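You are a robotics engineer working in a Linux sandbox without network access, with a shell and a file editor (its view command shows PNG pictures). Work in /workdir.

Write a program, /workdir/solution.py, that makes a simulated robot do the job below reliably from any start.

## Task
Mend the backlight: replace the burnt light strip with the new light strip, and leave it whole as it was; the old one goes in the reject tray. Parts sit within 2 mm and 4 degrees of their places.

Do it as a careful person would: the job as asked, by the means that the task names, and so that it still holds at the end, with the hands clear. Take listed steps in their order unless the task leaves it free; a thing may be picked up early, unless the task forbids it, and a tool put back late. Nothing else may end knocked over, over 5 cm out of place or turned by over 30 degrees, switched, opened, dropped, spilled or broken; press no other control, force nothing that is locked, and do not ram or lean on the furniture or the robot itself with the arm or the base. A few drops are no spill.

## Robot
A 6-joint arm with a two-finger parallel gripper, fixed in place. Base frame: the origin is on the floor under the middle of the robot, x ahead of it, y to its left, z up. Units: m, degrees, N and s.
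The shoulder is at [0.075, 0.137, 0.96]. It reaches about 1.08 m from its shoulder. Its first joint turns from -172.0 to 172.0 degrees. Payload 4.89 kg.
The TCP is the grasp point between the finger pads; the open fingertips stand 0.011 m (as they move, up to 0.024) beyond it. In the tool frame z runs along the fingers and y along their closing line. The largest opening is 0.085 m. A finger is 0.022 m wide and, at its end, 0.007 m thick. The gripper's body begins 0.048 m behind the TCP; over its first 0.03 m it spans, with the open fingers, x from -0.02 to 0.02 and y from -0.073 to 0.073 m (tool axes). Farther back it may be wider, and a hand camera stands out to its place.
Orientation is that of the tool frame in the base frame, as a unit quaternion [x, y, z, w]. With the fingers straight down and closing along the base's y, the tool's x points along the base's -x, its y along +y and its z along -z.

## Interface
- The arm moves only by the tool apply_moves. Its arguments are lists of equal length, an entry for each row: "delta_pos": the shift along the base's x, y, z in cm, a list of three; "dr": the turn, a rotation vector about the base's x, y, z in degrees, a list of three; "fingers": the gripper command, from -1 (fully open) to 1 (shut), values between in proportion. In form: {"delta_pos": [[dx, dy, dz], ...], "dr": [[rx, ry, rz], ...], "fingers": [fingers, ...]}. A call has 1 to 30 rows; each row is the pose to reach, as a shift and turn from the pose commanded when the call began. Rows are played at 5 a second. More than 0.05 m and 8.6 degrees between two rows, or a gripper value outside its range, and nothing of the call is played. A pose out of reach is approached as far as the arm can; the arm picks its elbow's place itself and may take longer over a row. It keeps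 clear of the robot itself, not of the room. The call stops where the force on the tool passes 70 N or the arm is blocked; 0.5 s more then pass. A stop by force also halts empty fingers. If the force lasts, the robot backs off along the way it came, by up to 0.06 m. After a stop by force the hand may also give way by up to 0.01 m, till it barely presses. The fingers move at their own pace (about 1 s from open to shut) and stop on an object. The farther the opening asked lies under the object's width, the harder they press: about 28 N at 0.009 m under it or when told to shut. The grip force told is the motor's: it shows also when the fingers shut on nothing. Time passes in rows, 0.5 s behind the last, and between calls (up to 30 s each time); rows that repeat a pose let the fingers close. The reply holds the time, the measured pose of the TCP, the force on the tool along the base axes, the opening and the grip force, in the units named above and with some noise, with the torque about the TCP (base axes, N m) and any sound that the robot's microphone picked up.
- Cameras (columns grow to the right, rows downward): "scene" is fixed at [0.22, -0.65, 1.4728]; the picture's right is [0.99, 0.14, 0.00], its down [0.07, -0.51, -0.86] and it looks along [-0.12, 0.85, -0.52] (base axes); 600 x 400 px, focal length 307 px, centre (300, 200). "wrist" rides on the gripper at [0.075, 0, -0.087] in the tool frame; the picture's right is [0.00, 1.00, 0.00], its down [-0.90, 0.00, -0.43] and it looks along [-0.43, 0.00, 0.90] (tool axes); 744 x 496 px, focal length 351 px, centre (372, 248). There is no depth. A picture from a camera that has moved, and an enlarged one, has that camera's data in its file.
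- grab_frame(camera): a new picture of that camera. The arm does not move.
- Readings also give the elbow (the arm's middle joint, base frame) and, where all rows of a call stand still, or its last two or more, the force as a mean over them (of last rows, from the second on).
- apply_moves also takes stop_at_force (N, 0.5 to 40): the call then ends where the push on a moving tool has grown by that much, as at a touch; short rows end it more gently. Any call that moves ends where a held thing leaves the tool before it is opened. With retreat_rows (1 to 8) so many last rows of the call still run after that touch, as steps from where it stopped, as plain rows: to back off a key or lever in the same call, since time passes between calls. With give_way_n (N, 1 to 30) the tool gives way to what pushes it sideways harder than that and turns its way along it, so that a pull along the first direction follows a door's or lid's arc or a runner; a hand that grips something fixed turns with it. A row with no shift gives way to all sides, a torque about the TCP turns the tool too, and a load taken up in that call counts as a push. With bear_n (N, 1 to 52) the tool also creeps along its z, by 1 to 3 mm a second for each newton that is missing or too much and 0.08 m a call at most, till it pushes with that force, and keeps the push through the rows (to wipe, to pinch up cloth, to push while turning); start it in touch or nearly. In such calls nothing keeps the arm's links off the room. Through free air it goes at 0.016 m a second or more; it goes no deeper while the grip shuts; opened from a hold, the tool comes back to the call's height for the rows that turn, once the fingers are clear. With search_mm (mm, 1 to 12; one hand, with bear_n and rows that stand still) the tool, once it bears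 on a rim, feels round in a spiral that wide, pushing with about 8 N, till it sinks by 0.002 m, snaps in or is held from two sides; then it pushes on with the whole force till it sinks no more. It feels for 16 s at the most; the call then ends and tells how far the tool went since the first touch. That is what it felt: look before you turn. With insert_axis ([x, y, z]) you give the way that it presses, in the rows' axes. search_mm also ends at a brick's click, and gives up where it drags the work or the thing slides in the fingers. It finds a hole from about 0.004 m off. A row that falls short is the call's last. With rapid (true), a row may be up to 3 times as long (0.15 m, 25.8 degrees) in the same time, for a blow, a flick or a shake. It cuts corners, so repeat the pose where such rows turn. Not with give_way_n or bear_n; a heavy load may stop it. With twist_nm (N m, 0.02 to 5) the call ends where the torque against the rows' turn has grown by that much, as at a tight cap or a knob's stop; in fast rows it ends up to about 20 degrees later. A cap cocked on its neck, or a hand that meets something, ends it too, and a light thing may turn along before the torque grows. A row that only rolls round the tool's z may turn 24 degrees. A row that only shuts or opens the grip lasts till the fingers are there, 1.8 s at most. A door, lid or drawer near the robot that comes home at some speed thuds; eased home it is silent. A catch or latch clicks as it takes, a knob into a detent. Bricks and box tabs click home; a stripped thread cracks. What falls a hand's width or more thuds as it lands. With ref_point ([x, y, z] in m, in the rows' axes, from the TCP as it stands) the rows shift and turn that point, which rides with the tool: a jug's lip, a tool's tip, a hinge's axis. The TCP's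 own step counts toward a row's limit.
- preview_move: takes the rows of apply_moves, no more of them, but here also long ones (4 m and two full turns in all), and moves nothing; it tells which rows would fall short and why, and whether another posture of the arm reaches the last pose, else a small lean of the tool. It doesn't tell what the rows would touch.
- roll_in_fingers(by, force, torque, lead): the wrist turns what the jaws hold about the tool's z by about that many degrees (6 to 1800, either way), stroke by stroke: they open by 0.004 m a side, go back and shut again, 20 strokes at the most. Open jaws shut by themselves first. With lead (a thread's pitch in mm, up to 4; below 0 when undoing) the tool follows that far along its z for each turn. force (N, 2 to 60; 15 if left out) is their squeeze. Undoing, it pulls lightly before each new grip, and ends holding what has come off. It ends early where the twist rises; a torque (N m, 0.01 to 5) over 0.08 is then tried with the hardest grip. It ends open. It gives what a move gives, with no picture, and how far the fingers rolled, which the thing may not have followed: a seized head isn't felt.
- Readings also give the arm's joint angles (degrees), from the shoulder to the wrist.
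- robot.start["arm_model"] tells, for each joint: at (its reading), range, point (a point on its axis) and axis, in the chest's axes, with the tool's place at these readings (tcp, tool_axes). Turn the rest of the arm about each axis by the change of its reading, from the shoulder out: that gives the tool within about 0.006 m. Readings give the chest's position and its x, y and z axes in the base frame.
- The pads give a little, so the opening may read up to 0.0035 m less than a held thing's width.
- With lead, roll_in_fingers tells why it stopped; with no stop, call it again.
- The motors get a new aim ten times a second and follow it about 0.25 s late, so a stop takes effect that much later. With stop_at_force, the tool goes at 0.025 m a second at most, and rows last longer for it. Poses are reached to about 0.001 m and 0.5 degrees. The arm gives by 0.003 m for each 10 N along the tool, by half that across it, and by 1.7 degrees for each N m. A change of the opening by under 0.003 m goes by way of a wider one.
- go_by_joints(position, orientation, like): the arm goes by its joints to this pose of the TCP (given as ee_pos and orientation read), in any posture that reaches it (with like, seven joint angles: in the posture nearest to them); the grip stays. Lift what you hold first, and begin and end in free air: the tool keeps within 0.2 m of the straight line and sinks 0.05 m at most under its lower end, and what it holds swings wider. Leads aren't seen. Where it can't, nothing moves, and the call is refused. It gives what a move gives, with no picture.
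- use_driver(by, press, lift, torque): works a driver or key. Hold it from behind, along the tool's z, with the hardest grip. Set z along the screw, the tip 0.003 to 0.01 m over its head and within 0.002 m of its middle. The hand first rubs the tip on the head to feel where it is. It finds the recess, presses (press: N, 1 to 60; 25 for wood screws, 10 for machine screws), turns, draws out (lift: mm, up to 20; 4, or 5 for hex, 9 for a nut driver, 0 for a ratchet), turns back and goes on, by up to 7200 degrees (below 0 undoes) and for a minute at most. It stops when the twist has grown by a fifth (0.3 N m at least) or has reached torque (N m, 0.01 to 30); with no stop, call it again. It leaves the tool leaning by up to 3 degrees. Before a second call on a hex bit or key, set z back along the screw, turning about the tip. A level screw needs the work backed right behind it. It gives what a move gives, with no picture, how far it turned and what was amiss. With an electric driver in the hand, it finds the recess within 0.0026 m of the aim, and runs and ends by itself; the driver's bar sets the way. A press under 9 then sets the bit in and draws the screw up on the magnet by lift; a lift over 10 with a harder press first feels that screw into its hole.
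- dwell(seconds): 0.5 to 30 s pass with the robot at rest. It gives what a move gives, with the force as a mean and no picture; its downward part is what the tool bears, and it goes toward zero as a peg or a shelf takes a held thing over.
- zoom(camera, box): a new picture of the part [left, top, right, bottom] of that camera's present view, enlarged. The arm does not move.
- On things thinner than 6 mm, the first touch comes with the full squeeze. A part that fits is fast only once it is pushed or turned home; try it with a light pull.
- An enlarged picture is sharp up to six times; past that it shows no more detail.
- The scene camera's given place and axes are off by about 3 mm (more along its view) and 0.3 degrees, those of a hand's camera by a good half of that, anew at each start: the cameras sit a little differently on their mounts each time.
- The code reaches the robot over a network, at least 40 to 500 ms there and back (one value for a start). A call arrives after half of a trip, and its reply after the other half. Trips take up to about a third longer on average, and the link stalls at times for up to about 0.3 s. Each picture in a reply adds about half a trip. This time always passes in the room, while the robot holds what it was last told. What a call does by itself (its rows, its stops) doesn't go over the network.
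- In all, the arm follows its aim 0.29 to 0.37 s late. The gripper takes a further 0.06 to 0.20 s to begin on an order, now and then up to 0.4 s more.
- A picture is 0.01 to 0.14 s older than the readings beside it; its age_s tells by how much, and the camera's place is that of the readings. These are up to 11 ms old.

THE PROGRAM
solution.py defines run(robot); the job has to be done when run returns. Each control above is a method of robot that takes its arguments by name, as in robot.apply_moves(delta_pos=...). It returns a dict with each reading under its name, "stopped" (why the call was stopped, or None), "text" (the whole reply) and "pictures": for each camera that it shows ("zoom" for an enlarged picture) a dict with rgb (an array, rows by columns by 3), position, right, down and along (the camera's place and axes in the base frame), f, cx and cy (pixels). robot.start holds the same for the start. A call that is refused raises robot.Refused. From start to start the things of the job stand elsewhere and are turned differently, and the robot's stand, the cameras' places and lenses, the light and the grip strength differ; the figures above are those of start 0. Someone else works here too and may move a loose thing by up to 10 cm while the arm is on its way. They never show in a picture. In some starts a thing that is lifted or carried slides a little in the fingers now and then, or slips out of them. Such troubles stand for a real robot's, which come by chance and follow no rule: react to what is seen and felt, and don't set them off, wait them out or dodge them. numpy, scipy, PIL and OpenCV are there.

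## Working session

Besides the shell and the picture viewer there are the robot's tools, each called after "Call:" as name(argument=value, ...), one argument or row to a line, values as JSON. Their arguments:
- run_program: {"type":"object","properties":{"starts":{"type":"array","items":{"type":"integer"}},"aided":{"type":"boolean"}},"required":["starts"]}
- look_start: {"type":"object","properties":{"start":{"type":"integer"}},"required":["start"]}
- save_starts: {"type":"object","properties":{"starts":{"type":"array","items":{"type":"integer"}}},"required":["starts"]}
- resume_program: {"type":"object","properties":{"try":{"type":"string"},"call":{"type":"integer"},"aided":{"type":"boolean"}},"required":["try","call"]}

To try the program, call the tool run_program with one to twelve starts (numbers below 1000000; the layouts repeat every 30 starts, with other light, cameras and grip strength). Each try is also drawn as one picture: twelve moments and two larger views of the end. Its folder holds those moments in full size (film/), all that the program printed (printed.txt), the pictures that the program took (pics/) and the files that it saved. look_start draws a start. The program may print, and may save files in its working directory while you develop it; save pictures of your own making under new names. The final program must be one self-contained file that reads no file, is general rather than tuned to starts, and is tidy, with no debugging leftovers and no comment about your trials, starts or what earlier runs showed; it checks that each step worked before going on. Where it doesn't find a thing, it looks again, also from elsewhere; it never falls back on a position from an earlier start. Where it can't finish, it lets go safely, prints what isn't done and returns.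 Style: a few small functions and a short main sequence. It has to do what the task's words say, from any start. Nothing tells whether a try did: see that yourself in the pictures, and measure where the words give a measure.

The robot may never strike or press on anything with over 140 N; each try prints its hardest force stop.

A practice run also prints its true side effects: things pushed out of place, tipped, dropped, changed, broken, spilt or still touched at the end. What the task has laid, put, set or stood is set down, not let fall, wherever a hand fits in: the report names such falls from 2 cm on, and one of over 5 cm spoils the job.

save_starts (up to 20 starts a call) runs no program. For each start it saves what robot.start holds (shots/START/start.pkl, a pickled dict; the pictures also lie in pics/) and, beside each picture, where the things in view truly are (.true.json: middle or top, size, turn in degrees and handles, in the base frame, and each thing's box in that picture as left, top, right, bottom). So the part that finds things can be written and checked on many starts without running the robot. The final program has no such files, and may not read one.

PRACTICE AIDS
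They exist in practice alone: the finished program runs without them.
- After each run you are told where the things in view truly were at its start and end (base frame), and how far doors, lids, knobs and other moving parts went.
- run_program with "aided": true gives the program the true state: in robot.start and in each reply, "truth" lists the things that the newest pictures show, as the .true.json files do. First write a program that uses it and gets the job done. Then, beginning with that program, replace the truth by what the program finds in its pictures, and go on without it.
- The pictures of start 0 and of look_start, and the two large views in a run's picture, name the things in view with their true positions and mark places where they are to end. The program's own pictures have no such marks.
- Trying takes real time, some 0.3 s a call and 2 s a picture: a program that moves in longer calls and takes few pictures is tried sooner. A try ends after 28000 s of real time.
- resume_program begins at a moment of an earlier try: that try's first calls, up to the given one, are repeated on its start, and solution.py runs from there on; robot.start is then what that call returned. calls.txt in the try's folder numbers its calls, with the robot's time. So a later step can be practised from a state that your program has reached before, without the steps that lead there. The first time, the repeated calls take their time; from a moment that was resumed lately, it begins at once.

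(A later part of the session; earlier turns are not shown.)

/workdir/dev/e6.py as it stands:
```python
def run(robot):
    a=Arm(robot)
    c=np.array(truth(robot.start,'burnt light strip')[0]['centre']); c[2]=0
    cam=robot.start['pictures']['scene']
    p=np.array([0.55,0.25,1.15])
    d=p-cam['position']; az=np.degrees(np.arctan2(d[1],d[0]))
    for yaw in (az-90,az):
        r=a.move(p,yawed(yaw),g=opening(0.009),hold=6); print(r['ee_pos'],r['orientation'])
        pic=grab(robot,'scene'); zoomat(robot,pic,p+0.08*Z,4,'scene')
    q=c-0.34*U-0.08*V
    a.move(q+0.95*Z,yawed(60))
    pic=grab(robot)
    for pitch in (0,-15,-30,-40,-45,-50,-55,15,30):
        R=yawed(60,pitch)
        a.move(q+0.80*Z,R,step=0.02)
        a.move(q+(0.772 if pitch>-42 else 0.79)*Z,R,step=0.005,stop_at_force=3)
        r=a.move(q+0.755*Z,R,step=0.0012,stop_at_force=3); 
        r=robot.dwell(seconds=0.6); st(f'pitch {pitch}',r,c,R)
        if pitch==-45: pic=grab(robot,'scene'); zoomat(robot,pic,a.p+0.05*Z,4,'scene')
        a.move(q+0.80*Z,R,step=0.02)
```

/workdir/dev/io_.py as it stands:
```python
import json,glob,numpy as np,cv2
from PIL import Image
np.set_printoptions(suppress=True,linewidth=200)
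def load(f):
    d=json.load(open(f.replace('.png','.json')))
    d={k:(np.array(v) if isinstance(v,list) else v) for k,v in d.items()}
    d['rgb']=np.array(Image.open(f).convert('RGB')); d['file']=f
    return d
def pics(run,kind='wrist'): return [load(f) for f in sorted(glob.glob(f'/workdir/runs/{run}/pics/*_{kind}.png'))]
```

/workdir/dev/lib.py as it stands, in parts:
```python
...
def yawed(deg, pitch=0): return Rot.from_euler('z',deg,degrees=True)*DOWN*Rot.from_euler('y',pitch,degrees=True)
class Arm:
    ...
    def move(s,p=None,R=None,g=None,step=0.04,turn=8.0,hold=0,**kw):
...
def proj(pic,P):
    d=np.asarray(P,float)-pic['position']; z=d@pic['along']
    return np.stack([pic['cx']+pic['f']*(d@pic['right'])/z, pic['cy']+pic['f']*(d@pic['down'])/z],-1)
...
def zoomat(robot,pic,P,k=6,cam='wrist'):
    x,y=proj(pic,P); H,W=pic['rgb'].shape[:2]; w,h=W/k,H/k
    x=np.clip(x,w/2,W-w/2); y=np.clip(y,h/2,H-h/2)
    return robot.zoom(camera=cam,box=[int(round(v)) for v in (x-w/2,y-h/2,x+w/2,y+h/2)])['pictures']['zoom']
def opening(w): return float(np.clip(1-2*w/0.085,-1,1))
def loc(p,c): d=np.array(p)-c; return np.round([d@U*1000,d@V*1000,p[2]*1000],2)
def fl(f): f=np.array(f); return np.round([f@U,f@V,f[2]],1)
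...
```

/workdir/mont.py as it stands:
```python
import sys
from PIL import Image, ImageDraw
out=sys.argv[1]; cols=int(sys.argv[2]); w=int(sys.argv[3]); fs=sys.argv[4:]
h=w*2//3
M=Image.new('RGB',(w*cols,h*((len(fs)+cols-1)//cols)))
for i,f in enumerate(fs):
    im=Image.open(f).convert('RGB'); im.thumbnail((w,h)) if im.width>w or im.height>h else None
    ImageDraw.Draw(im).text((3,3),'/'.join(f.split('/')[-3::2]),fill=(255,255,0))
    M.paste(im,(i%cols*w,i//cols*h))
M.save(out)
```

Call:
run_program(
  starts=[0],
  aided=true,
)

```text
start 0: the program ran to its end; ended at 477 s after 321 calls; force stops 0; side effects: none; picture: runs/010_start0/film.png
truly, at the start (base frame, m): light strip middle [0.477, 0.548, 0.779], turned -45.0 degrees; new light strip middle [0.339, 0.771, 0.757], turned 45.0 degrees; light strip middle [0.562, 0.633, 0.779], turned -45.0 degrees; support pin middle [0.536, 0.49, 0.783], turned -45.0 degrees; burnt light strip middle [0.52, 0.591, 0.779], turned -45.0 degrees; reject tray top [0.753, 0.399, 0.744], turned -44.0 degrees; green plug middle [0.741, 0.204, 0.745], turned -45.0 degrees; yellow plug middle [0.773, 0.172, 0.745], turned -45.0 degrees; red plug middle [0.805, 0.14, 0.745], turned -45.0 degrees
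truly, at the end (base frame, m): light strip middle [0.477, 0.548, 0.779], turned -45.0 degrees; new light strip middle [0.339, 0.771, 0.757], turned 45.0 degrees; light strip middle [0.562, 0.633, 0.779], turned -45.0 degrees; support pin middle [0.461, 0.649, 0.783], turned -45.0 degrees; support pin middle [0.504, 0.691, 0.783], turned -45.0 degrees; burnt light strip middle [0.52, 0.591, 0.779], turned -45.0 degrees; reject tray top [0.753, 0.399, 0.744], turned -44.0 degrees; backlight panel middle [0.52, 0.591, 0.769], turned -45.0 degrees; leaflet middle [0.677, 0.757, 0.883], turned -45.0 degrees
4x1 rms [0.65 0.82 0.63] last [0.56 0.9  0.66] drms [0.59 0.73 0.59]
  t [-0.6 -0.5 -0.6  0.1  0.2  0.2  0.1] [-0.5 -0.4 -0.1  0.3  1.2  0.5  0.2] [-0.8 -1.2 -1.4 -0.7 -0.8  0.3  0.5]
  r [0.6 1.  0.9 0.4 0.2 0.2 0.6] [-0.1  0.2 -1.2 -1.2 -1.5 -2.5 -0.8] [-0.8 -1.2  0.2 -0.7 -0.4 -1.  -0.1]
4x4 rms [0.49 0.53 0.45] last [0.57 0.58 0.44] drms [0.63 0.68 0.59]
  t [ 0.2  0.4 -0.3  0.4 -0.1  0.5  0.1] [ 1.3 -0.4  0.5 -0.5 -0.4 -0.8  0.3] [-0.5 -0.6 -0.3 -0.1  0.   0.7  0.3]
  r [-1.3 -0.3  0.3 -0.1 -1.2 -0.  -0.8] [ 0.4  0.2 -0.5 -0.1 -0.2  0.   0.2] [ 0.2  0.2  0.3 -1.  -1.1  0.1  0.2]
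2x1 rms [0.49 0.56 0.59] last [0.53 0.67 0.57] drms [0.5  0.5  0.68]
  t [0.4 0.5 0.4 0.1 0.8 0.9 0.7] [ 0.2 -0.4 -0.3 -0.5 -0.4 -0.5  0.8] [-0.5 -0.2  0.2 -0.3 -0.2 -0.5 -0. ]
  r [ 0.6  0.5  0.5 -0.5 -0.8 -0.9 -1. ] [ 0.7 -0.5 -0.1 -0.2 -0.4 -0.3 -0.9] [-0.8  0.3  0.   0.2  0.1 -0.9  0.2]
1x1 rms [0.67 0.59 0.56] last [0.62 0.58 0.47] drms [0.47 0.49 0.43]
  t [-0.7 -0.3 -1.1 -0.3 -0.6 -0.6 -0.7] [ 1.2  1.2  0.3 -0.3 -0.2  0.5  0.9] [-1.2 -0.3 -0.3 -0.5 -0.5 -0.6 -0.4]
  r [-0.6 -1.2 -0.5  0.4  0.4  0.5  0.5] [-0.4 -0.5  0.1 -1.  -1.  -1.4 -0.3] [ 0.5 -0.2 -0.2 -0.2 -0.3 -0.3 -0.2]
4x10 rms [0.53 0.48 0.52] last [0.53 0.55 0.46] drms [0.58 0.68 0.54]
  t [ 0.4 -0.9  0.3 -0.3 -0.3 -0.4 -0.2] [-0.1 -0.3 -0.5 -0.5 -0.9 -0.1  0.5] [-0.1 -0.4 -0.5 -0.6 -0.5  0.3  0.4]
  r [ 0.6 -0.9  0.4 -0.7 -0.9 -0.4 -0.7] [-0.1  0.  -0.1  0.2 -0.3 -0.6  0.3] [ 1.2  0.5  0.4  0.2 -0.1 -0.5 -0.2]
4x4F rms [0.6  0.38 0.58] last [0.52 0.32 0.64] drms [0.71 0.58 0.69]
  t [-0.2 -1.3 -1.4 -0.5 -0.8 -0.1  0. ] [-0.4  0.5 -0.1 -0.6  0.1  0.3 -0.4] [-0.6 -0.7  0.6 -0.1  0.3 -1.2 -0.1]
  r [-1.1 -0.2 -0.9  0.3  0.1 -0.1 -0.1] [ 0.7  0.1 -0.7  0.6  0.   0.2 -0.4] [-0.1 -0.   0.4  0.  -0.4  0.5  0.3]
0.05 rms [0.88 0.93 1.54] last [0.97 0.93 1.6 ] drms [0.17 0.14 0.06]
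  t [-0.3 -0.3 -0.3 -0.3 -0.3 -0.3 -0.3] [-1.4 -1.2 -1.2 -2.  -2.  -2.  -2. ] [0.3 0.5 0.5 0.5 0.5 0.5 0.5]
  r [-1.5 -1.5 -1.5 -1.5 -1.5 -1.5 -1.5] [-0.3 -0.2 -0.2  0.4  0.4  0.4  0.4] [-1.1 -1.1 -1.1 -1.1 -1.1 -1.  -1.1]
.05x10 rms [0.4  0.6  2.77] last [0.4  0.6  2.84] drms [0.03 0.03 0.06]
  t [-0.3  0.7  0.7  0.7  0.7  0.7  0.7] [-0.4 -0.2 -0.2 -0.2 -0.2 -0.2 -0.2] [0.2 0.1 0.1 0.1 0.1 0.1 0.1]
  r [ 0.4 -0.  -0.  -0.  -0.  -0.  -0. ] [-0.3 -0.1 -0.1 -0.1 -0.1 -0.1 -0.1] [0.9 0.8 0.8 0.8 0.8 0.8 0.8]
```

```bash
cd /workdir; cat > dev/meas.py <<'E'
import sys; sys.path.insert(0,'dev')
from io_ import *; from lib import *
c=np.array([0.5197,0.5906,0])-0.00097*U-0.00144*V-0.0003*Z
def fix(p):
    A=np.array([p['right'],p['down'],p['along']])
    p['position']=p['position']+A.T@np.array([.83,.28,.86])*1e-3
    A=Rot.from_rotvec([-.072,.027,-.051],degrees=True).as_matrix()@A
    p['right'],p['down'],p['along']=A; return p
def plane(p,o,ex,ey,xr,yr,res):
    xs=np.arange(xr[0],xr[1],res); ys=np.arange(yr[1],yr[0],-res)
    P=o+(xs[None,:,None]*ex+ys[:,None,None]*ey)*1e-3
    q=(proj(p,P)-.5).astype(np.float32)
    im=cv2.remap(p['rgb'],q[...,0],q[...,1],cv2.INTER_LINEAR)
    g=5 if res<0.2 else 50
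    for x in range(int(np.ceil(xr[0]/g))*g,int(xr[1]),g):
        i=int((x-xr[0])/res); im[::4,i]=(0,255,0); cv2.putText(im,str(x),(i+1,10),0,.35,(0,255,255))
    for y in range(int(np.ceil(yr[0]/g))*g+g,int(yr[1]),g):
        i=int((yr[1]-y)/res); im[i,::4]=(0,255,0); cv2.putText(im,str(y),(0,i-1),0,.35,(0,255,255))
    return im
L=lambda r,n:fix(load(f'runs/{r}_start0/pics/{n}.png'))
if __name__=='__main__':
  ims=[plane(L('005','011_zoom'),c,U,Z,(-118,-70),(765,797),.08),
  plane(L('005','024_zoom'),c+.7825*Z,U,V,(-150,-102),(-16,16),.08),
  plane(L('005','018_zoom'),c-.071*V,U,Z,(100,148),(758,790),.08),
  plane(L('005','034_zoom'),c+.754*Z,V,U,(-100,-52),(-271,-239),.08),
  plane(L('005','038_zoom'),c+.7605*Z,V,U,(-150,-102),(-271,-239),.08),
  plane(L('004','016_wrist'),c+.74*Z,U,V,(-500,-20),(-150,170),.8)]
  ims=[i[:400,:600] for i in ims]
  Image.fromarray(np.vstack([np.hstack(ims[:3]),np.hstack(ims[3:])])).save('/tmp/a.png')
E
python3 dev/meas.py
```

```text
(no output)
```

View /tmp/a.png

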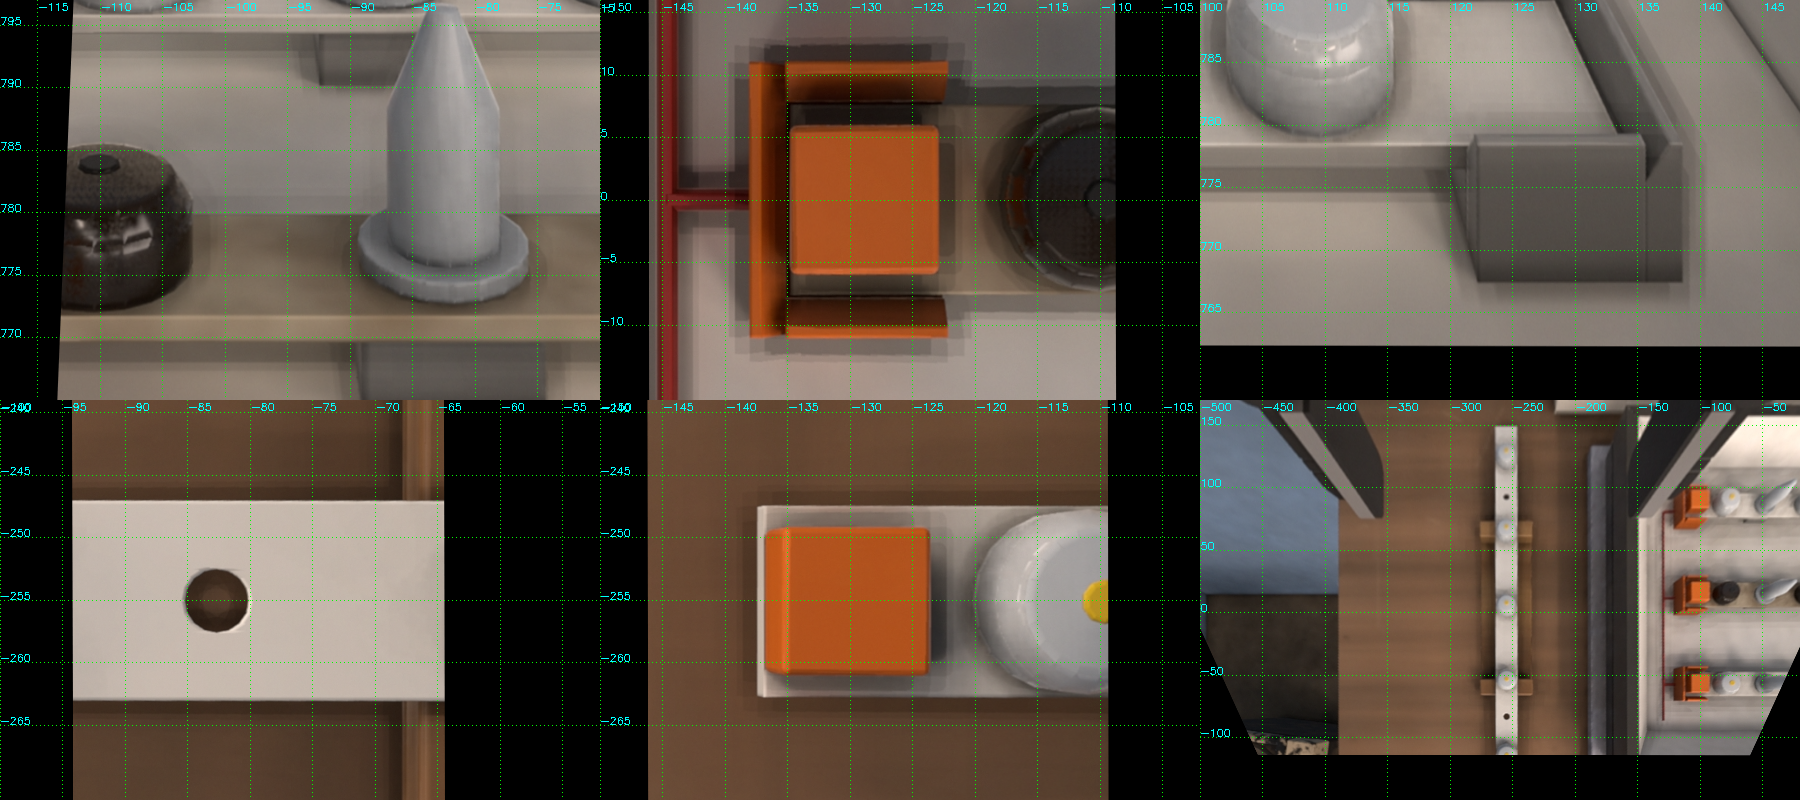

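```bash
cd /workdir; cat > dev/e8.py <<'E'
def tr(robot,c,tag,P=None,k=3):
    r=robot.grab_frame(camera='wrist')
    o=[]
    for t in r['truth']:
        if t['name'] in('support pin','new light strip','burnt light strip','backlight panel'):
            l=loc(t['centre'],c).round(0)
            if t['name']=='support pin' and abs(abs(l[1])-60)<4 and abs(abs(l[0])-82)<4: continue
            o.append(f"{t['name'][:3]}{l} y{t['yaw']:.0f} t{t['tilt']}")
    print('   TRUTH',tag,'; '.join(o))
    if P is not None: zoomat(robot,r['pictures']['wrist'],P,k)
def st(tag,r,c,R=None):
    print(tag,loc(r['ee_pos'],c).round(1),'F',fl(r.get('mean force',r['force'])),'w',r['width'],(r['stopped'] or '')[:16],r.get('heard',''))
def run(robot):
    a=Arm(robot)
    c=np.array([0.5197,0.5906,0.0]); n=c-0.255*U
    R=yawed(-45); Rn=yawed(45)
    a.move(c+0.92*Z,R,g=opening(0.022),hold=2)
    for s in (-1,1):
        p=c+s*0.0825*U
        a.move(p+0.85*Z,R,step=0.02)
        r=a.move(p+0.81*Z,step=0.004)
        r=a.move(p+0.803*Z,step=0.001,stop_at_force=4); st('down',r,c)
        r=a.move(g=1,hold=5); st('shut',r,c); off=np.array(r['ee_pos'])-p
        r=a.move(a.p+0.016*Z,step=0.001,hold=2); st('up',r,c)
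        a.move(p+0.845*Z,step=0.005); tr(robot,c,'lifted',a.p-0.02*Z)
        q=n+(s*0.0825+off@U)*V; zc=off[2]-0.022+0.007
        a.move(q+0.845*Z,Rn,step=0.02)
        a.move(q+(zc+0.012)*Z,step=0.005)
        r=a.move(q+(zc+0.002)*Z,step=0.001); st('hover',r,c); tr(robot,c,'hover',a.p-0.02*Z)
        print(loc(q,c))
        for i in range(4):
            r=a.move(a.p-0.0018*Z,step=0.001); st('in',r,c); tr(robot,c,'in')
        r=a.move(g=opening(0.022),hold=4)
        a.move(q+0.81*Z,step=0.004); tr(robot,c,'parked',q+0.76*Z)
        a.move(q+0.85*Z,step=0.01)
    a.move(c+0.85*Z,R,g=opening(0.032),step=0.03)
    a.move(c+0.805*Z,step=0.005)
    r=a.move(c+0.795*Z,step=0.001,stop_at_force=4); st('down',r,c)
    r=a.move(g=1,hold=5); st('shut',r,c); tr(robot,c,'shut',c+0.78*Z)
    for i in range(10):
        r=a.move(a.p+0.0015*Z,step=0.001,hold=2); st('up',r,c)
    tr(robot,c,'out')
    a.move(c+0.85*Z,step=0.005)
    t=np.array([0.753,0.399,0]); 
    a.move(t+0.85*Z,yawed(46),step=0.02)
    a.move(t+0.78*Z,step=0.005)
    r=a.move(t+0.76*Z,step=0.001,stop_at_force=3); st('tray',r,c)
    a.move(g=opening(0.032),hold=4)
    a.move(t+0.85*Z,step=0.01); tr(robot,c,'tray')
    a.move(n+0.85*Z,Rn,step=0.03)
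    a.move(n+0.785*Z,step=0.005)
    r=a.move(n+0.774*Z,step=0.001,stop_at_force=4); st('down',r,c)
    r=a.move(g=1,hold=5); st('shut',r,c); off=np.array(r['ee_pos'])-n; tr(robot,c,'shut')
    a.move(n+0.85*Z,step=0.005); tr(robot,c,'lifted')
    q=c+(off@V)*U; zc=off[2]+0.022
    a.move(q+0.85*Z,R,step=0.015,turn=5)
    a.move(q+(zc+0.018)*Z,step=0.004)
    r=a.move(q+(zc+0.008)*Z,step=0.001); st('hover',r,c); tr(robot,c,'hover')
    for i in range(9):
        r=a.move(a.p-0.0018*Z,step=0.001,hold=2); st('in',r,c); tr(robot,c,'in')
        if r['mean force'][2]>14: break
    a.move(q+zc*Z)
    a.move(g=opening(0.032),hold=4)
    a.move(c+0.85*Z,step=0.01); tr(robot,c,'laid')
    for s in (-1,1):
        p=c+s*0.0825*U
        a.move(p+0.84*Z,R,g=opening(0.022),step=0.02); tr(robot,c,'pin',p+0.78*Z,5)
        r=a.move(p+0.813*Z,step=0.004)
        r=a.move(p+0.806*Z,step=0.001,stop_at_force=4); st('down',r,c)
        r=a.move(g=1,hold=5); st('shut',r,c)
        for i in range(8):
            r=a.move(a.p-0.0015*Z,step=0.001,hold=2); st('in',r,c)
            if r['mean force'][2]>14: break
        a.move(p+0.805*Z)
        a.move(g=opening(0.022),hold=4)
        a.move(p+0.84*Z,step=0.01); tr(robot,c,'pin',p+0.78*Z,5)
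E
cat dev/lib.py dev/e8.py > solution.py
```

```text
(no output)
```

Call:
run_program(
  starts=[0],
  aided=true,
)

```text
start 0: the program ran to its end; ended at 211 s after 145 calls; force stops 0; side effects: none; picture: runs/011_start0/film.png
truly, at the start (base frame, m): light strip middle [0.477, 0.548, 0.779], turned -45.0 degrees; new light strip middle [0.339, 0.771, 0.757], turned 45.0 degrees; light strip middle [0.562, 0.633, 0.779], turned -45.0 degrees; support pin middle [0.536, 0.49, 0.783], turned -45.0 degrees; burnt light strip middle [0.52, 0.591, 0.779], turned -45.0 degrees; reject tray top [0.753, 0.399, 0.744], turned -44.0 degrees; green plug middle [0.741, 0.204, 0.745], turned -45.0 degrees; yellow plug middle [0.773, 0.172, 0.745], turned -45.0 degrees; red plug middle [0.805, 0.14, 0.745], turned -45.0 degrees
truly, at the end (base frame, m): light strip middle [0.477, 0.548, 0.779], turned -45.0 degrees; new light strip middle [0.519, 0.591, 0.779], turned -45.0 degrees; light strip middle [0.562, 0.633, 0.779], turned -45.0 degrees; support pin middle [0.535, 0.49, 0.783], turned -45.0 degrees; support pin middle [0.62, 0.575, 0.783], turned -45.0 degrees; burnt light strip middle [0.753, 0.398, 0.749], turned 46.0 degrees; reject tray top [0.753, 0.399, 0.744], turned -44.0 degrees; backlight panel middle [0.52, 0.591, 0.769], turned -45.0 degrees; leaflet middle [0.677, 0.757, 0.883], turned -45.0 degrees; reject tray middle [0.753, 0.399, 0.753], turned -44.0 degrees; green loom middle [0.824, 0.286, 0.743]; green plug middle [0.741, 0.204, 0.745], turned -45.0 degrees; yellow loom middle [0.856, 0.255, 0.743]; yellow plug middle [0.773, 0.172, 0.745], turned -45.0 degrees; red loom middle [0.887, 0.223, 0.743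]
  0.4 797.6] F [ 1.6 -0.7  1.9] w 0.0159  
   TRUTH in new[ -1.   0. 780.] y-45 t1; sup[-85.   0. 787.] y-53 t10; bur[301.  29. 749.] y46 t0; bac[ -0.   0. 769.] y-45 t0
in [  1.9   0.5 797.5] F [ 1.1 -0.9  4.6] w 0.0159  
   TRUTH in new[ -1.   0. 780.] y-45 t1; sup[-85.   0. 787.] y-53 t10; bur[301.  29. 749.] y46 t0; bac[ -0.   0. 769.] y-45 t0
in [  1.9   0.4 797.4] F [ 4.4 -1.1  6.5] w 0.0159  
   TRUTH in new[ -1.   0. 780.] y-45 t1; sup[-85.   0. 787.] y-53 t10; bur[301.  29. 749.] y46 t0; bac[ -0.   0. 769.] y-45 t0
in [  1.9   0.4 797.4] F [ 4.5 -2.3 10.6] w 0.0159  
   TRUTH in new[ -1.   0. 780.] y-45 t1; sup[-85.   0. 787.] y-53 t10; bur[301.  29. 749.] y46 t0; bac[ -0.   0. 769.] y-45 t0
in [  1.9   0.4 797.3] F [ 4.1 -3.6 14.5] w 0.0159  
   TRUTH in new[ -1.   0. 780.] y-45 t1; sup[-85.   0. 787.] y-53 t10; bur[301.  29. 749.] y46 t0; bac[ -0.   0. 769.] y-45 t0
   TRUTH laid new[ -0.   0. 779.] y-45 t0; sup[-85.   0. 787.] y-53 t10; bur[301.  29. 749.] y46 t0; bac[ -0.   0. 769.] y-45 t0
   TRUTH pin new[ -0.   0. 779.] y-45 t0; sup[-85.   0. 787.] y-53 t10; bur[301.  29. 749.] y46 t0; bac[ -0.   0. 769.] y-45 t0
down [-82.8   0.1 806.3] F [0.  0.1 1. ] w 0.0217  
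shut [-82.7  -0.1 806.4] F [ 0.  -1.1  0.2] w 0.009  
in [-82.7  -0.1 806.4] F [ 0.  -0.7  2.6] w 0.009  
in [-82.7  -0.1 806.3] F [ 0.5 -1.1  6. ] w 0.009  
in [-82.9   0.1 805.6] F [ 1.8 -4.2  8.3] w 0.009  
in [-82.4   0.1 803.5] F [ 0.1 -3.9  7. ] w 0.009  snap
in [-82.3  -0.  803.1] F [ 0.4 -2.   8. ] w 0.009  
in [-82.2   0.2 803.1] F [ 1.1 -7.9 13.1] w 0.009  
in [-82.2   0.3 803. ] F [ 1.  -8.5 17.1] w 0.009  
   TRUTH pin new[ -0.   0. 779.] y-45 t0; sup[-84.   0. 783.] y-53 t6; bur[301.  29. 749.] y46 t0; bac[ -0.   0. 769.] y-45 t0
   TRUTH pin new[ -0.   0. 779.] y-45 t0; sup[-84.   0. 783.] y-53 t6; bur[301.  29. 749.] y46 t0; bac[ -0.   0. 769.] y-45 t0
down [ 83.    0.8 805. ] F [0.  0.3 0.4] w 0.022  
shut [ 83.1   0.9 804.9] F [ 0.1  0.1 -0. ] w 0.0001  
in [ 82.2   1.3 804. ] F [0.2 0.1 0.1] w 0.0001  
in [ 83.    0.8 802.1] F [-0.3  0.1  0.2] w 0.0001  
in [ 83.1   1.1 801. ] F [ 0.3 -0.3 -0.2] w 0.0001  
in [ 83.    0.7 799.9] F [-0.1  0.2 -0.1] w 0.0001  
in [ 82.3   1.3 799.9] F [-0.  -0.4  3.4] w 0.0001  
in [ 82.2   1.3 799.9] F [-0.1 -1.8  6. ] w 0.0001  
in [ 82.3   1.1 799.9] F [-0.9  0.7  7.1] w 0.0001  
in [ 82.3   1.1 799.8] F [ 1.2 -0.7  9.2] w 0.0001  
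   TRUTH pin new[ -1.  -0. 779.] y-45 t0; bur[301.  29. 749.] y46 t0; bac[ -0.   0. 769.] y-45 t0
```

```bash
cd /workdir; head -66 runs/011_start0/printed.txt | sed 's/; bac.*//; s/bur\[[ -]*0. *-*0. 779.\] y-45 t0//; s/  */ /g'; z=(runs/011_start0/pics/*zoom.png); python3 mont.py /tmp/a.png 4 450 ${z[@]}
```

```text
down [-82. -0.1 803.4] F [ 0.4 -0.1 -0.3] w 0.0219 
shut [-82. -0.1 803.4] F [-0.1 0.1 -0.1] w 0.0088 
up [-82.9 -0.5 820.6] F [-0.1 -0.1 -0. ] w 0.0088 pop
 TRUTH lifted new[-255. -0. 757.] y45 t0; sup[-84. -0. 825.] y-45 t1; sup[ 83. -0. 783.] y-45 t0; 
hover [-256. -82.4 790. ] F [-0.1 -0.1 0.2] w 0.0088 
 TRUTH hover new[-255. -0. 757.] y45 t0; sup[-256. -83. 770.] y45 t0; 
[-255. -81.95 0. ]
in [-254.5 -82. 788.8] F [ 0.2 0.2 -0.3] w 0.0088 
 TRUTH in new[-255. -0. 757.] y45 t0; sup[-255. -83. 768.] y45 t0; 
in [-255. -82.8 786.9] F [ 0.1 0.1 -0.4] w 0.0088 
 TRUTH in new[-255. -0. 757.] y45 t0; sup[-255. -84. 767.] y45 t0; 
in [-254.8 -83.6 785.1] F [0.5 0.5 0.2] w 0.0088 
 TRUTH in new[-256. -1. 757.] y46 t0; sup[-255. -84. 765.] y45 t0; 
in [-255. -82.5 783.2] F [-0.6 -0.8 -0.7] w 0.0088 
 TRUTH in new[-256. -1. 757.] y46 t0; sup[-255. -83. 763.] y45 t0; 
 TRUTH parked new[-256. -1. 757.] y46 t0; sup[-255. -84. 760.] y45 t0; 
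down [ 83.2 1. 802.8] F [ 0.4 -0.1 -0.8] w 0.0216 
shut [ 83.2 0.4 802.8] F [-0.1 -2.1 0.4] w 0.0092 
up [ 83.1 0.5 819.1] F [ 0.2 -0.1 -0. ] w 0.0089 pop
 TRUTH lifted new[-256. -1. 757.] y46 t0; sup[-255. -84. 760.] y45 t0; sup[ 83. -0. 826.] y-45 t0; 
hover [-255.1 84.2 789.5] F [-0.7 -0.3 -0.4] w 0.0089 
 TRUTH hover new[-256. -1. 757.] y46 t0; sup[-255. 83. 769.] y45 t1; 
[-255. 83.23 0. ]
in [-255.2 84.1 787.4] F [-1. -0.7 0.3] w 0.0089 
 TRUTH in new[-256. -1. 757.] y46 t0; sup[-255. 83. 767.] y45 t1; 
in [-255. 84.1 786.3] F [-1.3 0.6 -0.4] w 0.0089 
 TRUTH in new[-256. -1. 761.] y46 t3; sup[-255. 83. 766.] y45 t1; 
in [-254.3 83.7 784.1] F [-0.5 0.5 2.2] w 0.0089 
 TRUTH in new[-257. 0. 769.] y45 t10; sup[-255. 83. 764.] y45 t0; 
in [-254.4 83.6 784.1] F [-0.1 2.2 3.7] w 0.0089 
 TRUTH in new[-257. 0. 769.] y45 t10; sup[-255. 83. 764.] y45 t1; 
 TRUTH parked new[-257. -2. 757.] y44 t0; sup[-274. 80. 746.] y-35 t102; 
down [ 0.7 -0.1 796.5] F [ 0.8 -0.4 -0.9] w 0.0317 
shut [ -0.1 0.4 796.3] F [ 0. 0.1 -0. ] w 0.0162 
 TRUTH shut new[-257. -2. 757.] y44 t0; sup[-274. 80. 746.] y-35 t102; 
up [ -0. -0.4 797.3] F [-1.5 -0. -0.2] w 0.0162 
up [ 0.4 -0.3 798.1] F [-0.4 -0.2 -0.2] w 0.0162 
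up [ 0.9 -1.1 800.3] F [-0.1 -0.2 -0.4] w 0.0162 
up [ 0.9 0.4 801.9] F [ 0. -0. -0.3] w 0.0162 
up [ -0.1 0.5 803. ] F [-0.1 -0. -0.2] w 0.0162 
up [ -0. 0.7 803.9] F [ 0.3 -0.1 -0.3] w 0.0162 
up [ 0.2 0.4 806.1] F [0.2 0. 0.1] w 0.0162 
up [ 0. 0.6 807.9] F [-0.3 0.4 -0. ] w 0.0162 
up [ -0.7 -0.3 808.8] F [ 0.4 -0.1 -0.2] w 0.0162 
up [ -0.4 -0.1 810.5] F [ 0.4 0. -0.3] w 0.0162 
 TRUTH out new[-257. -2. 757.] y44 t0; bur[ -1. -0. 793.] y-45 t0
tray [300.9 28.8 768.2] F [-0.1 0.4 0. ] w 0.0162 stopped in row 1 
 TRUTH tray new[-257. -2. 757.] y44 t0; bur[301. 29. 749.] y46 t0
down [-255. 0.9 774. ] F [ 0.1 -1.2 0.1] w 0.032 
shut [-255. 0.9 774.1] F [ 0.2 -0.2 0.3] w 0.0159 
 TRUTH shut new[-255. -2. 757.] y44 t0; sup[-256. -84. 760.] y48 t0; sup[-274. 80. 746.] y-35 t102; bur[301. 29. 749.] y46 t0
 TRUTH lifted new[-255. -2. 833.] y44 t0; sup[-256. -84. 836.] y48 t0; bur[301. 29. 749.] y46 t0
hover [ 1.5 0.2 803.9] F [-0.1 0.1 0.1] w 0.0159 
 TRUTH hover new[ -1. 0. 787.] y-45 t0; sup[-84. 1. 790.] y-42 t0; bur[301. 29. 749.] y46 t0
in [ 1.6 0.1 802.8] F [-0.2 -0.2 -0.5] w 0.0159 
 TRUTH in new[ -1. 0. 786.] y-45 t0; sup[-84. 1. 789.] y-42 t0; bur[301. 29. 749.] y46 t0
in [ 0.6 -0.6 800.8] F [-0. 0.3 -0.3] w 0.0159 
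 TRUTH in new[ -2. -0. 783.] y-45 t0; sup[-84. -0. 787.] y-42 t0; bur[301. 29. 749.] y46 t0
in [ 1.6 0.4 798.9] F [ 2.6 -1.4 1.2] w 0.0159 
 TRUTH in new[ -1. 0. 782.] y-45 t0; sup[-85. 0. 787.] y-53 t10; bur[301. 29. 749.] y46 t0
in [ 1.8 0.4 797.6] F [ 1.6 -0.7 1.9] w 0.0159 
 TRUTH in new[ -1. 0. 780.] y-45 t1; sup[-85. 0. 787.] y-53 t10; bur[301. 29. 749.] y46 t0
in [ 1.9 0.5 797.5] F [ 1.1 -0.9 4.6] w 0.0159 
 TRUTH in new[ -1. 0. 780.] y-45 t1; sup[-85. 0. 787.] y-53 t10; bur[301. 29. 749.] y46 t0
in [ 1.9 0.4 797.4] F [ 4.4 -1.1 6.5] w 0.0159 
 TRUTH in new[ -1. 0. 780.] y-45 t1; sup[-85. 0. 787.] y-53 t10; bur[301. 29. 749.] y46 t0
```

View /tmp/a.png

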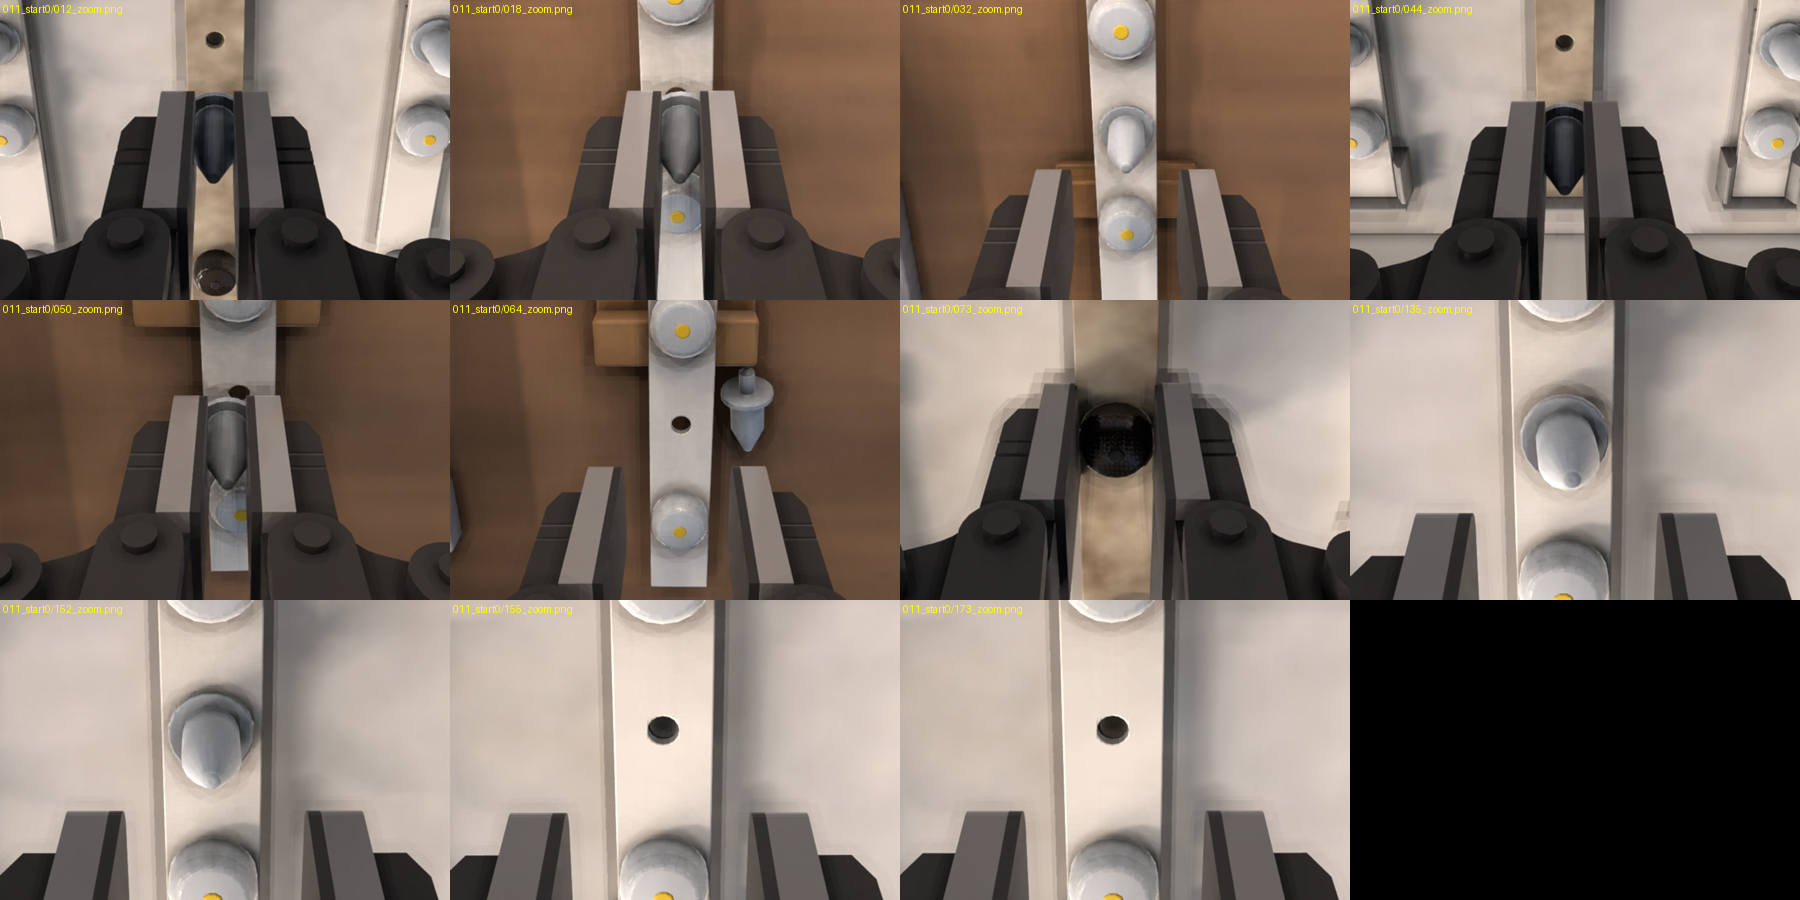

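```bash
cd /workdir; tail -4 runs/011_start0/calls.txt; sed -n '1,/^def run/p' dev/e8.py | head -n -1 >> dev/lib.py; cat > dev/e9.py <<'E'
def run(robot):
    a=Arm(robot); a.g=opening(0.02)
    c=np.array([0.5197,0.5906,0.0])
    R=yawed(-45); Rn=yawed(45)
    p=c-0.0825*U
    a.move(p+0.84*Z,R,step=0.02); tr(robot,c,'pin',p+0.78*Z,5)
    def over(RR,z=0.8035):
        a.move(p+0.83*Z,RR,step=0.01)
        a.move(p+0.81*Z,step=0.004)
        r=a.move(p+z*Z,step=0.001,stop_at_force=4); st('down',r,c)
    def off():
        a.move(g=opening(0.018),hold=4); a.move(p+0.83*Z,step=0.005); tr(robot,c,'free',p+0.78*Z,5)
    # flange press
    over(R)
    a.move(g=opening(0.011),hold=4)
    r=a.move(p+0.79*Z,step=0.001,stop_at_force=10); st('flange',r,c); tr(robot,c,'pressed')
    a.move(p+0.804*Z); off()
    over(Rn)
    r=a.move(g=1,hold=5); st('shut',r,c); tr(robot,c,'shut')
    off()
    for k in range(3):
        over(R)
        r=a.move(g=1,hold=5); st('shut',r,c); q=np.array(r['ee_pos'])
        r=a.move(q+0.014*Z,step=0.001,hold=2); st('up',r,c); tr(robot,c,'up')
        r=a.move(q+0.008*Z,step=0.001)
        r=a.move(q-0.002*Z,step=0.0005,stop_at_force=2.5); st('stand',r,c); tr(robot,c,'stand')
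        off()
        over(R,0.807)
        r=a.move(g=1,hold=5); st('shut',r,c); tr(robot,c,'shut')
        r=a.move(p+0.79*Z,step=0.001,stop_at_force=14); st('press',r,c); tr(robot,c,'pressed')
        off()
E
cat dev/lib.py dev/e9.py > solution.py
```

```text
142 209.3 s apply_moves
143 210.7 s apply_moves
144 210.8 s grab_frame
145 210.9 s zoom
```

Call:
resume_program(
  try="runs/011_start0",
  call=143,
  aided=true,
)

```text
start 0: the program ran to its end; ended at 340 s after 95 calls; force stops 0; side effects: none; picture: runs/012_start0/film.png
truly, at the start (base frame, m): light strip middle [0.477, 0.548, 0.779], turned -45.0 degrees; new light strip middle [0.339, 0.771, 0.757], turned 45.0 degrees; light strip middle [0.562, 0.633, 0.779], turned -45.0 degrees; support pin middle [0.536, 0.49, 0.783], turned -45.0 degrees; burnt light strip middle [0.52, 0.591, 0.779], turned -45.0 degrees; reject tray top [0.753, 0.399, 0.744], turned -44.0 degrees; green plug middle [0.741, 0.204, 0.745], turned -45.0 degrees; yellow plug middle [0.773, 0.172, 0.745], turned -45.0 degrees; red plug middle [0.805, 0.14, 0.745], turned -45.0 degrees
truly, at the end (base frame, m): light strip middle [0.477, 0.548, 0.779], turned -45.0 degrees; new light strip middle [0.519, 0.591, 0.779], turned -45.0 degrees; light strip middle [0.562, 0.633, 0.779], turned -45.0 degrees; support pin middle [0.419, 0.607, 0.783], turned -45.0 degrees; support pin middle [0.461, 0.649, 0.782], turned -56.0 degrees; support pin middle [0.503, 0.692, 0.783], turned -45.0 degrees; burnt light strip middle [0.753, 0.398, 0.749], turned 46.0 degrees; reject tray top [0.753, 0.399, 0.744], turned -44.0 degrees; backlight panel middle [0.519, 0.591, 0.769], turned -45.0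 degrees; leaflet middle [0.677, 0.757, 0.883], turned -45.0 degrees; reject tray middle [0.753, 0.399, 0.753], turned -44.0 degrees
H free new[ -0.  -1. 779.] y-45 t0; sup[-83.  -0. 783.] y-54 t2; bur[301.  29. 749.] y46 t0; bac[ -0.  -1. 769.] y-45 t0
down [-81.2   0.8 803.6] F [ 0.2 -0.1  0.2] w 0.0179  
shut [-81.2  -0.1 803.8] F [ 0.3 -2.4  0.5] w 0.0089  
up [-80.7   0.8 816.9] F [ 0.2 -0.   0. ] w 0.0089  pop
   TRUTH up new[ -1.  -0. 779.] y-45 t0; sup[-82.   0. 796.] y-53 t2; bur[301.  29. 749.] y46 t0; bac[ -1.  -0. 769.] y-45 t0
stand [-81.    0.4 811.9] F [-1.1 -0.8  1.3] w 0.0089 stopped in row 4 
   TRUTH stand new[ -1.  -0. 779.] y-45 t0; sup[-82.   0. 791.] y-53 t3; bur[301.  29. 749.] y46 t0; bac[ -1.  -0. 769.] y-45 t0
   TRUTH free new[ -1.  -0. 779.] y-45 t0; sup[-82.   0. 791.] y-53 t4; bur[301.  29. 749.] y46 t0; bac[ -1.  -0. 769.] y-45 t0
down [-82.7   1.2 806.2] F [-0.4  0.2 -0.6] w 0.0178  
shut [-82.6   1.4 806.4] F [-0.   0.  -0.1] w 0.0129  
   TRUTH shut new[ -1.  -0. 779.] y-45 t0; sup[-83.   3. 790.] y-53 t13; bur[301.  29. 749.] y46 t0; bac[ -1.  -0. 769.] y-45 t0
press [-82.4   1.1 799.8] F [-1.1  1.7  1.4] w 0.0129 stopped in row 1 
   TRUTH pressed new[ -1.  -0. 779.] y-45 t0; sup[-83.   3. 784.] y-53 t12; bur[301.  29. 749.] y46 t0; bac[ -1.  -0. 769.] y-45 t0
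   TRUTH free new[ -1.  -0. 779.] y-45 t0; sup[-83.   1. 784.] y-53 t6; bur[301.  29. 749.] y46 t0; bac[ -1.  -0. 769.] y-45 t0
down [-82.4  -0.1 804.4] F [ 0.6 -0.6  0.1] w 0.018  
shut [-82.4  -0.2 803.6] F [-0.1 -0.9  0.1] w 0.009  
up [-81.8  -0.5 818.8] F [ 0.1  0.2 -0.3] w 0.009  
   TRUTH up new[ -1.  -0. 779.] y-45 t0; sup[-82.  -1. 800.] y-53 t1; bur[301.  29. 749.] y46 t0; bac[ -1.  -0. 769.] y-45 t0
stand [-82.   -0.4 808.9] F [-0.6  1.1 -0.6] w 0.009 stopped in row 1 
   TRUTH stand new[ -1.  -0. 779.] y-45 t0; sup[-83.  -0. 790.] y-54 t1; bur[301.  29. 749.] y46 t0; bac[ -1.  -0. 769.] y-45 t0
   TRUTH free new[ -1.  -0. 779.] y-45 t0; sup[-83.  -0. 790.] y-56 t2; bur[301.  29. 749.] y46 t0; bac[ -1.  -0. 769.] y-45 t0
down [-83.   -0.  807.6] F [ 0.   0.  -0.2] w 0.0178  
shut [-83.1  -0.2 807.8] F [-0.3 -0.9  0.6] w 0.0107  
   TRUTH shut new[ -1.  -0. 779.] y-45 t0; sup[-82.   0. 789.] y-56 t3; bur[301.  29. 749.] y46 t0; bac[ -1.  -0. 769.] y-45 t0
press [-83.2  -0.3 801.1] F [-0.9  0.4  0.1] w 0.0089 stopped in row 1 snap
   TRUTH pressed new[ -1.  -0. 779.] y-45 t0; sup[-83.  -0. 782.] y-56 t1; bur[301.  29. 749.] y46 t0; bac[ -1.  -0. 769.] y-45 t0
   TRUTH free new[ -1.  -0. 779.] y-45 t0; sup[-83.  -0. 782.] y-56 t0; bur[301.  29. 749.] y46 t0; bac[ -1.  -0. 769.] y-45 t0
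```

```bash
cd /workdir; sed 's/; bur.*//; s/new\[[^;]*;//; s/  */ /g' runs/012_start0/printed.txt | head -20
```

```text
 TRUTH pin sup[-84. 0. 783.] y-53 t5
down [-83.6 -1.1 805. ] F [0.4 0.6 0.2] w 0.0199 
flange [-82.7 -0.1 800. ] F [-0.1 0.6 0.5] w 0.0135 stopped in row 1 
 TRUTH pressed sup[-83. -0. 783.] y-52 t1
 TRUTH free sup[-83. -0. 783.] y-53 t3
down [-82.3 -0.6 804. ] F [-0.1 0.1 0.1] w 0.0185 
shut [-82.7 -0.4 802.9] F [-0.2 0.1 -0.1] w 0.0088 
 TRUTH shut sup[-83. -0. 783.] y-53 t3; sup[-274. 80. 746.] y-35 t102
 TRUTH free sup[-83. -0. 783.] y-53 t3; sup[-274. 80. 746.] y-35 t102
down [-83. -0. 803.4] F [ 0.3 -1.4 0.1] w 0.0179 
shut [-83. -0. 803.5] F [-0. -0. 0.2] w 0.0089 
up [-83.7 0.4 817.4] F [0.2 0.4 0. ] w 0.0089 pop
 TRUTH up sup[-83. -0. 797.] y-53 t1
stand [-83.5 -0.6 810.7] F [-0.1 -0.3 -0.7] w 0.0089 stopped in row 4 
 TRUTH stand sup[-83. -0. 790.] y-53 t1
 TRUTH free sup[-83. -0. 790.] y-53 t2
down [-81.9 -0.4 808. ] F [0.6 0.5 0.6] w 0.0184 
shut [-82.9 -0.6 807.3] F [-0.7 -2.1 0.6] w 0.0112 
 TRUTH shut sup[-83. -0. 789.] y-54 t4
press [-82.5 -0.9 800.9] F [-1.7 -2.8 1.6] w 0.0112 stopped in row 1 snap
```

```bash
cd /workdir; tail -3 runs/012_start0/calls.txt; cat > dev/e10.py <<'E'
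def run(robot):
    a=Arm(robot)
    c=np.array([0.5197,0.5906,0.0])
    R=yawed(-45); Rn=yawed(45)
    a.move(c+0.92*Z,R,g=opening(0.018),hold=2)
    def over(RR,z=0.803):
        a.move(p+0.83*Z,RR,step=0.02)
        a.move(p+0.81*Z,step=0.004)
        r=a.move(p+z*Z,step=0.001,stop_at_force=4)
    def off():
        a.move(g=opening(0.018),hold=4); a.move(p+0.83*Z,step=0.005); tr(robot,c,'free',p+0.78*Z,5)
    def prof(n,dz,lim=12):
        o=[]
        for i in range(n):
            r=a.move(a.p+dz*Z,step=0.001,hold=3); d=(np.array(r['ee_pos'])-q)*1e3; f=fl(r['mean force'])
            o.append(f"({d@U:.1f},{d@V:.1f},{d[2]:.1f}):{f[2]:.1f}{r.get('heard','')}")
            if f[2]>lim: break
        print(' '.join(o))
    p=c-0.0825*U
    over(R)
    r=a.move(g=1,hold=5); st('shut',r,c); q=np.array(r['ee_pos'])
    r=a.move(q+0.014*Z,step=0.001,hold=2); st('up',r,c)
    for d in (0*U,0.0012*U,0.002*U,0.0015*V,0.003*V):
        r=a.move(q+0.014*Z+d,step=0.001)
        r=a.move(q+0.010*Z+d,step=0.001)
        prof(14,-0.001,9); tr(robot,c,'dn')
        r=a.move(q+0.014*Z+d,step=0.001); st('up',r,c)
    r=a.move(q+0.010*Z,step=0.001)
    r=a.move(q+0.0025*Z,step=0.001,hold=2); st('stand',r,c)
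    off()
    p=c+0.0825*U
    over(R)
    r=a.move(g=1,hold=5); st('shut',r,c); q=np.array(r['ee_pos'])
    prof(12,0.001)
    r=a.move(q+0.0025*Z,step=0.001,hold=2); st('stand',r,c)
    off()
    a.move(c+0.84*Z,R,g=opening(0.032),step=0.03)
    a.move(c+0.805*Z,step=0.005)
    r=a.move(c+0.796*Z,step=0.001,stop_at_force=4); st('down',r,c)
    r=a.move(g=1,hold=5); st('shut',r,c); tr(robot,c,'shut'); q=np.array(r['ee_pos'])
    prof(6,0.001); tr(robot,c,'up')
    prof(8,0.001); tr(robot,c,'up')
    a.move(c+0.83*Z,step=0.005); tr(robot,c,'up')
E
cat dev/lib.py dev/e10.py > solution.py
```

```text
236 339.4 s apply_moves
237 339.4 s grab_frame
238 339.5 s zoom
```

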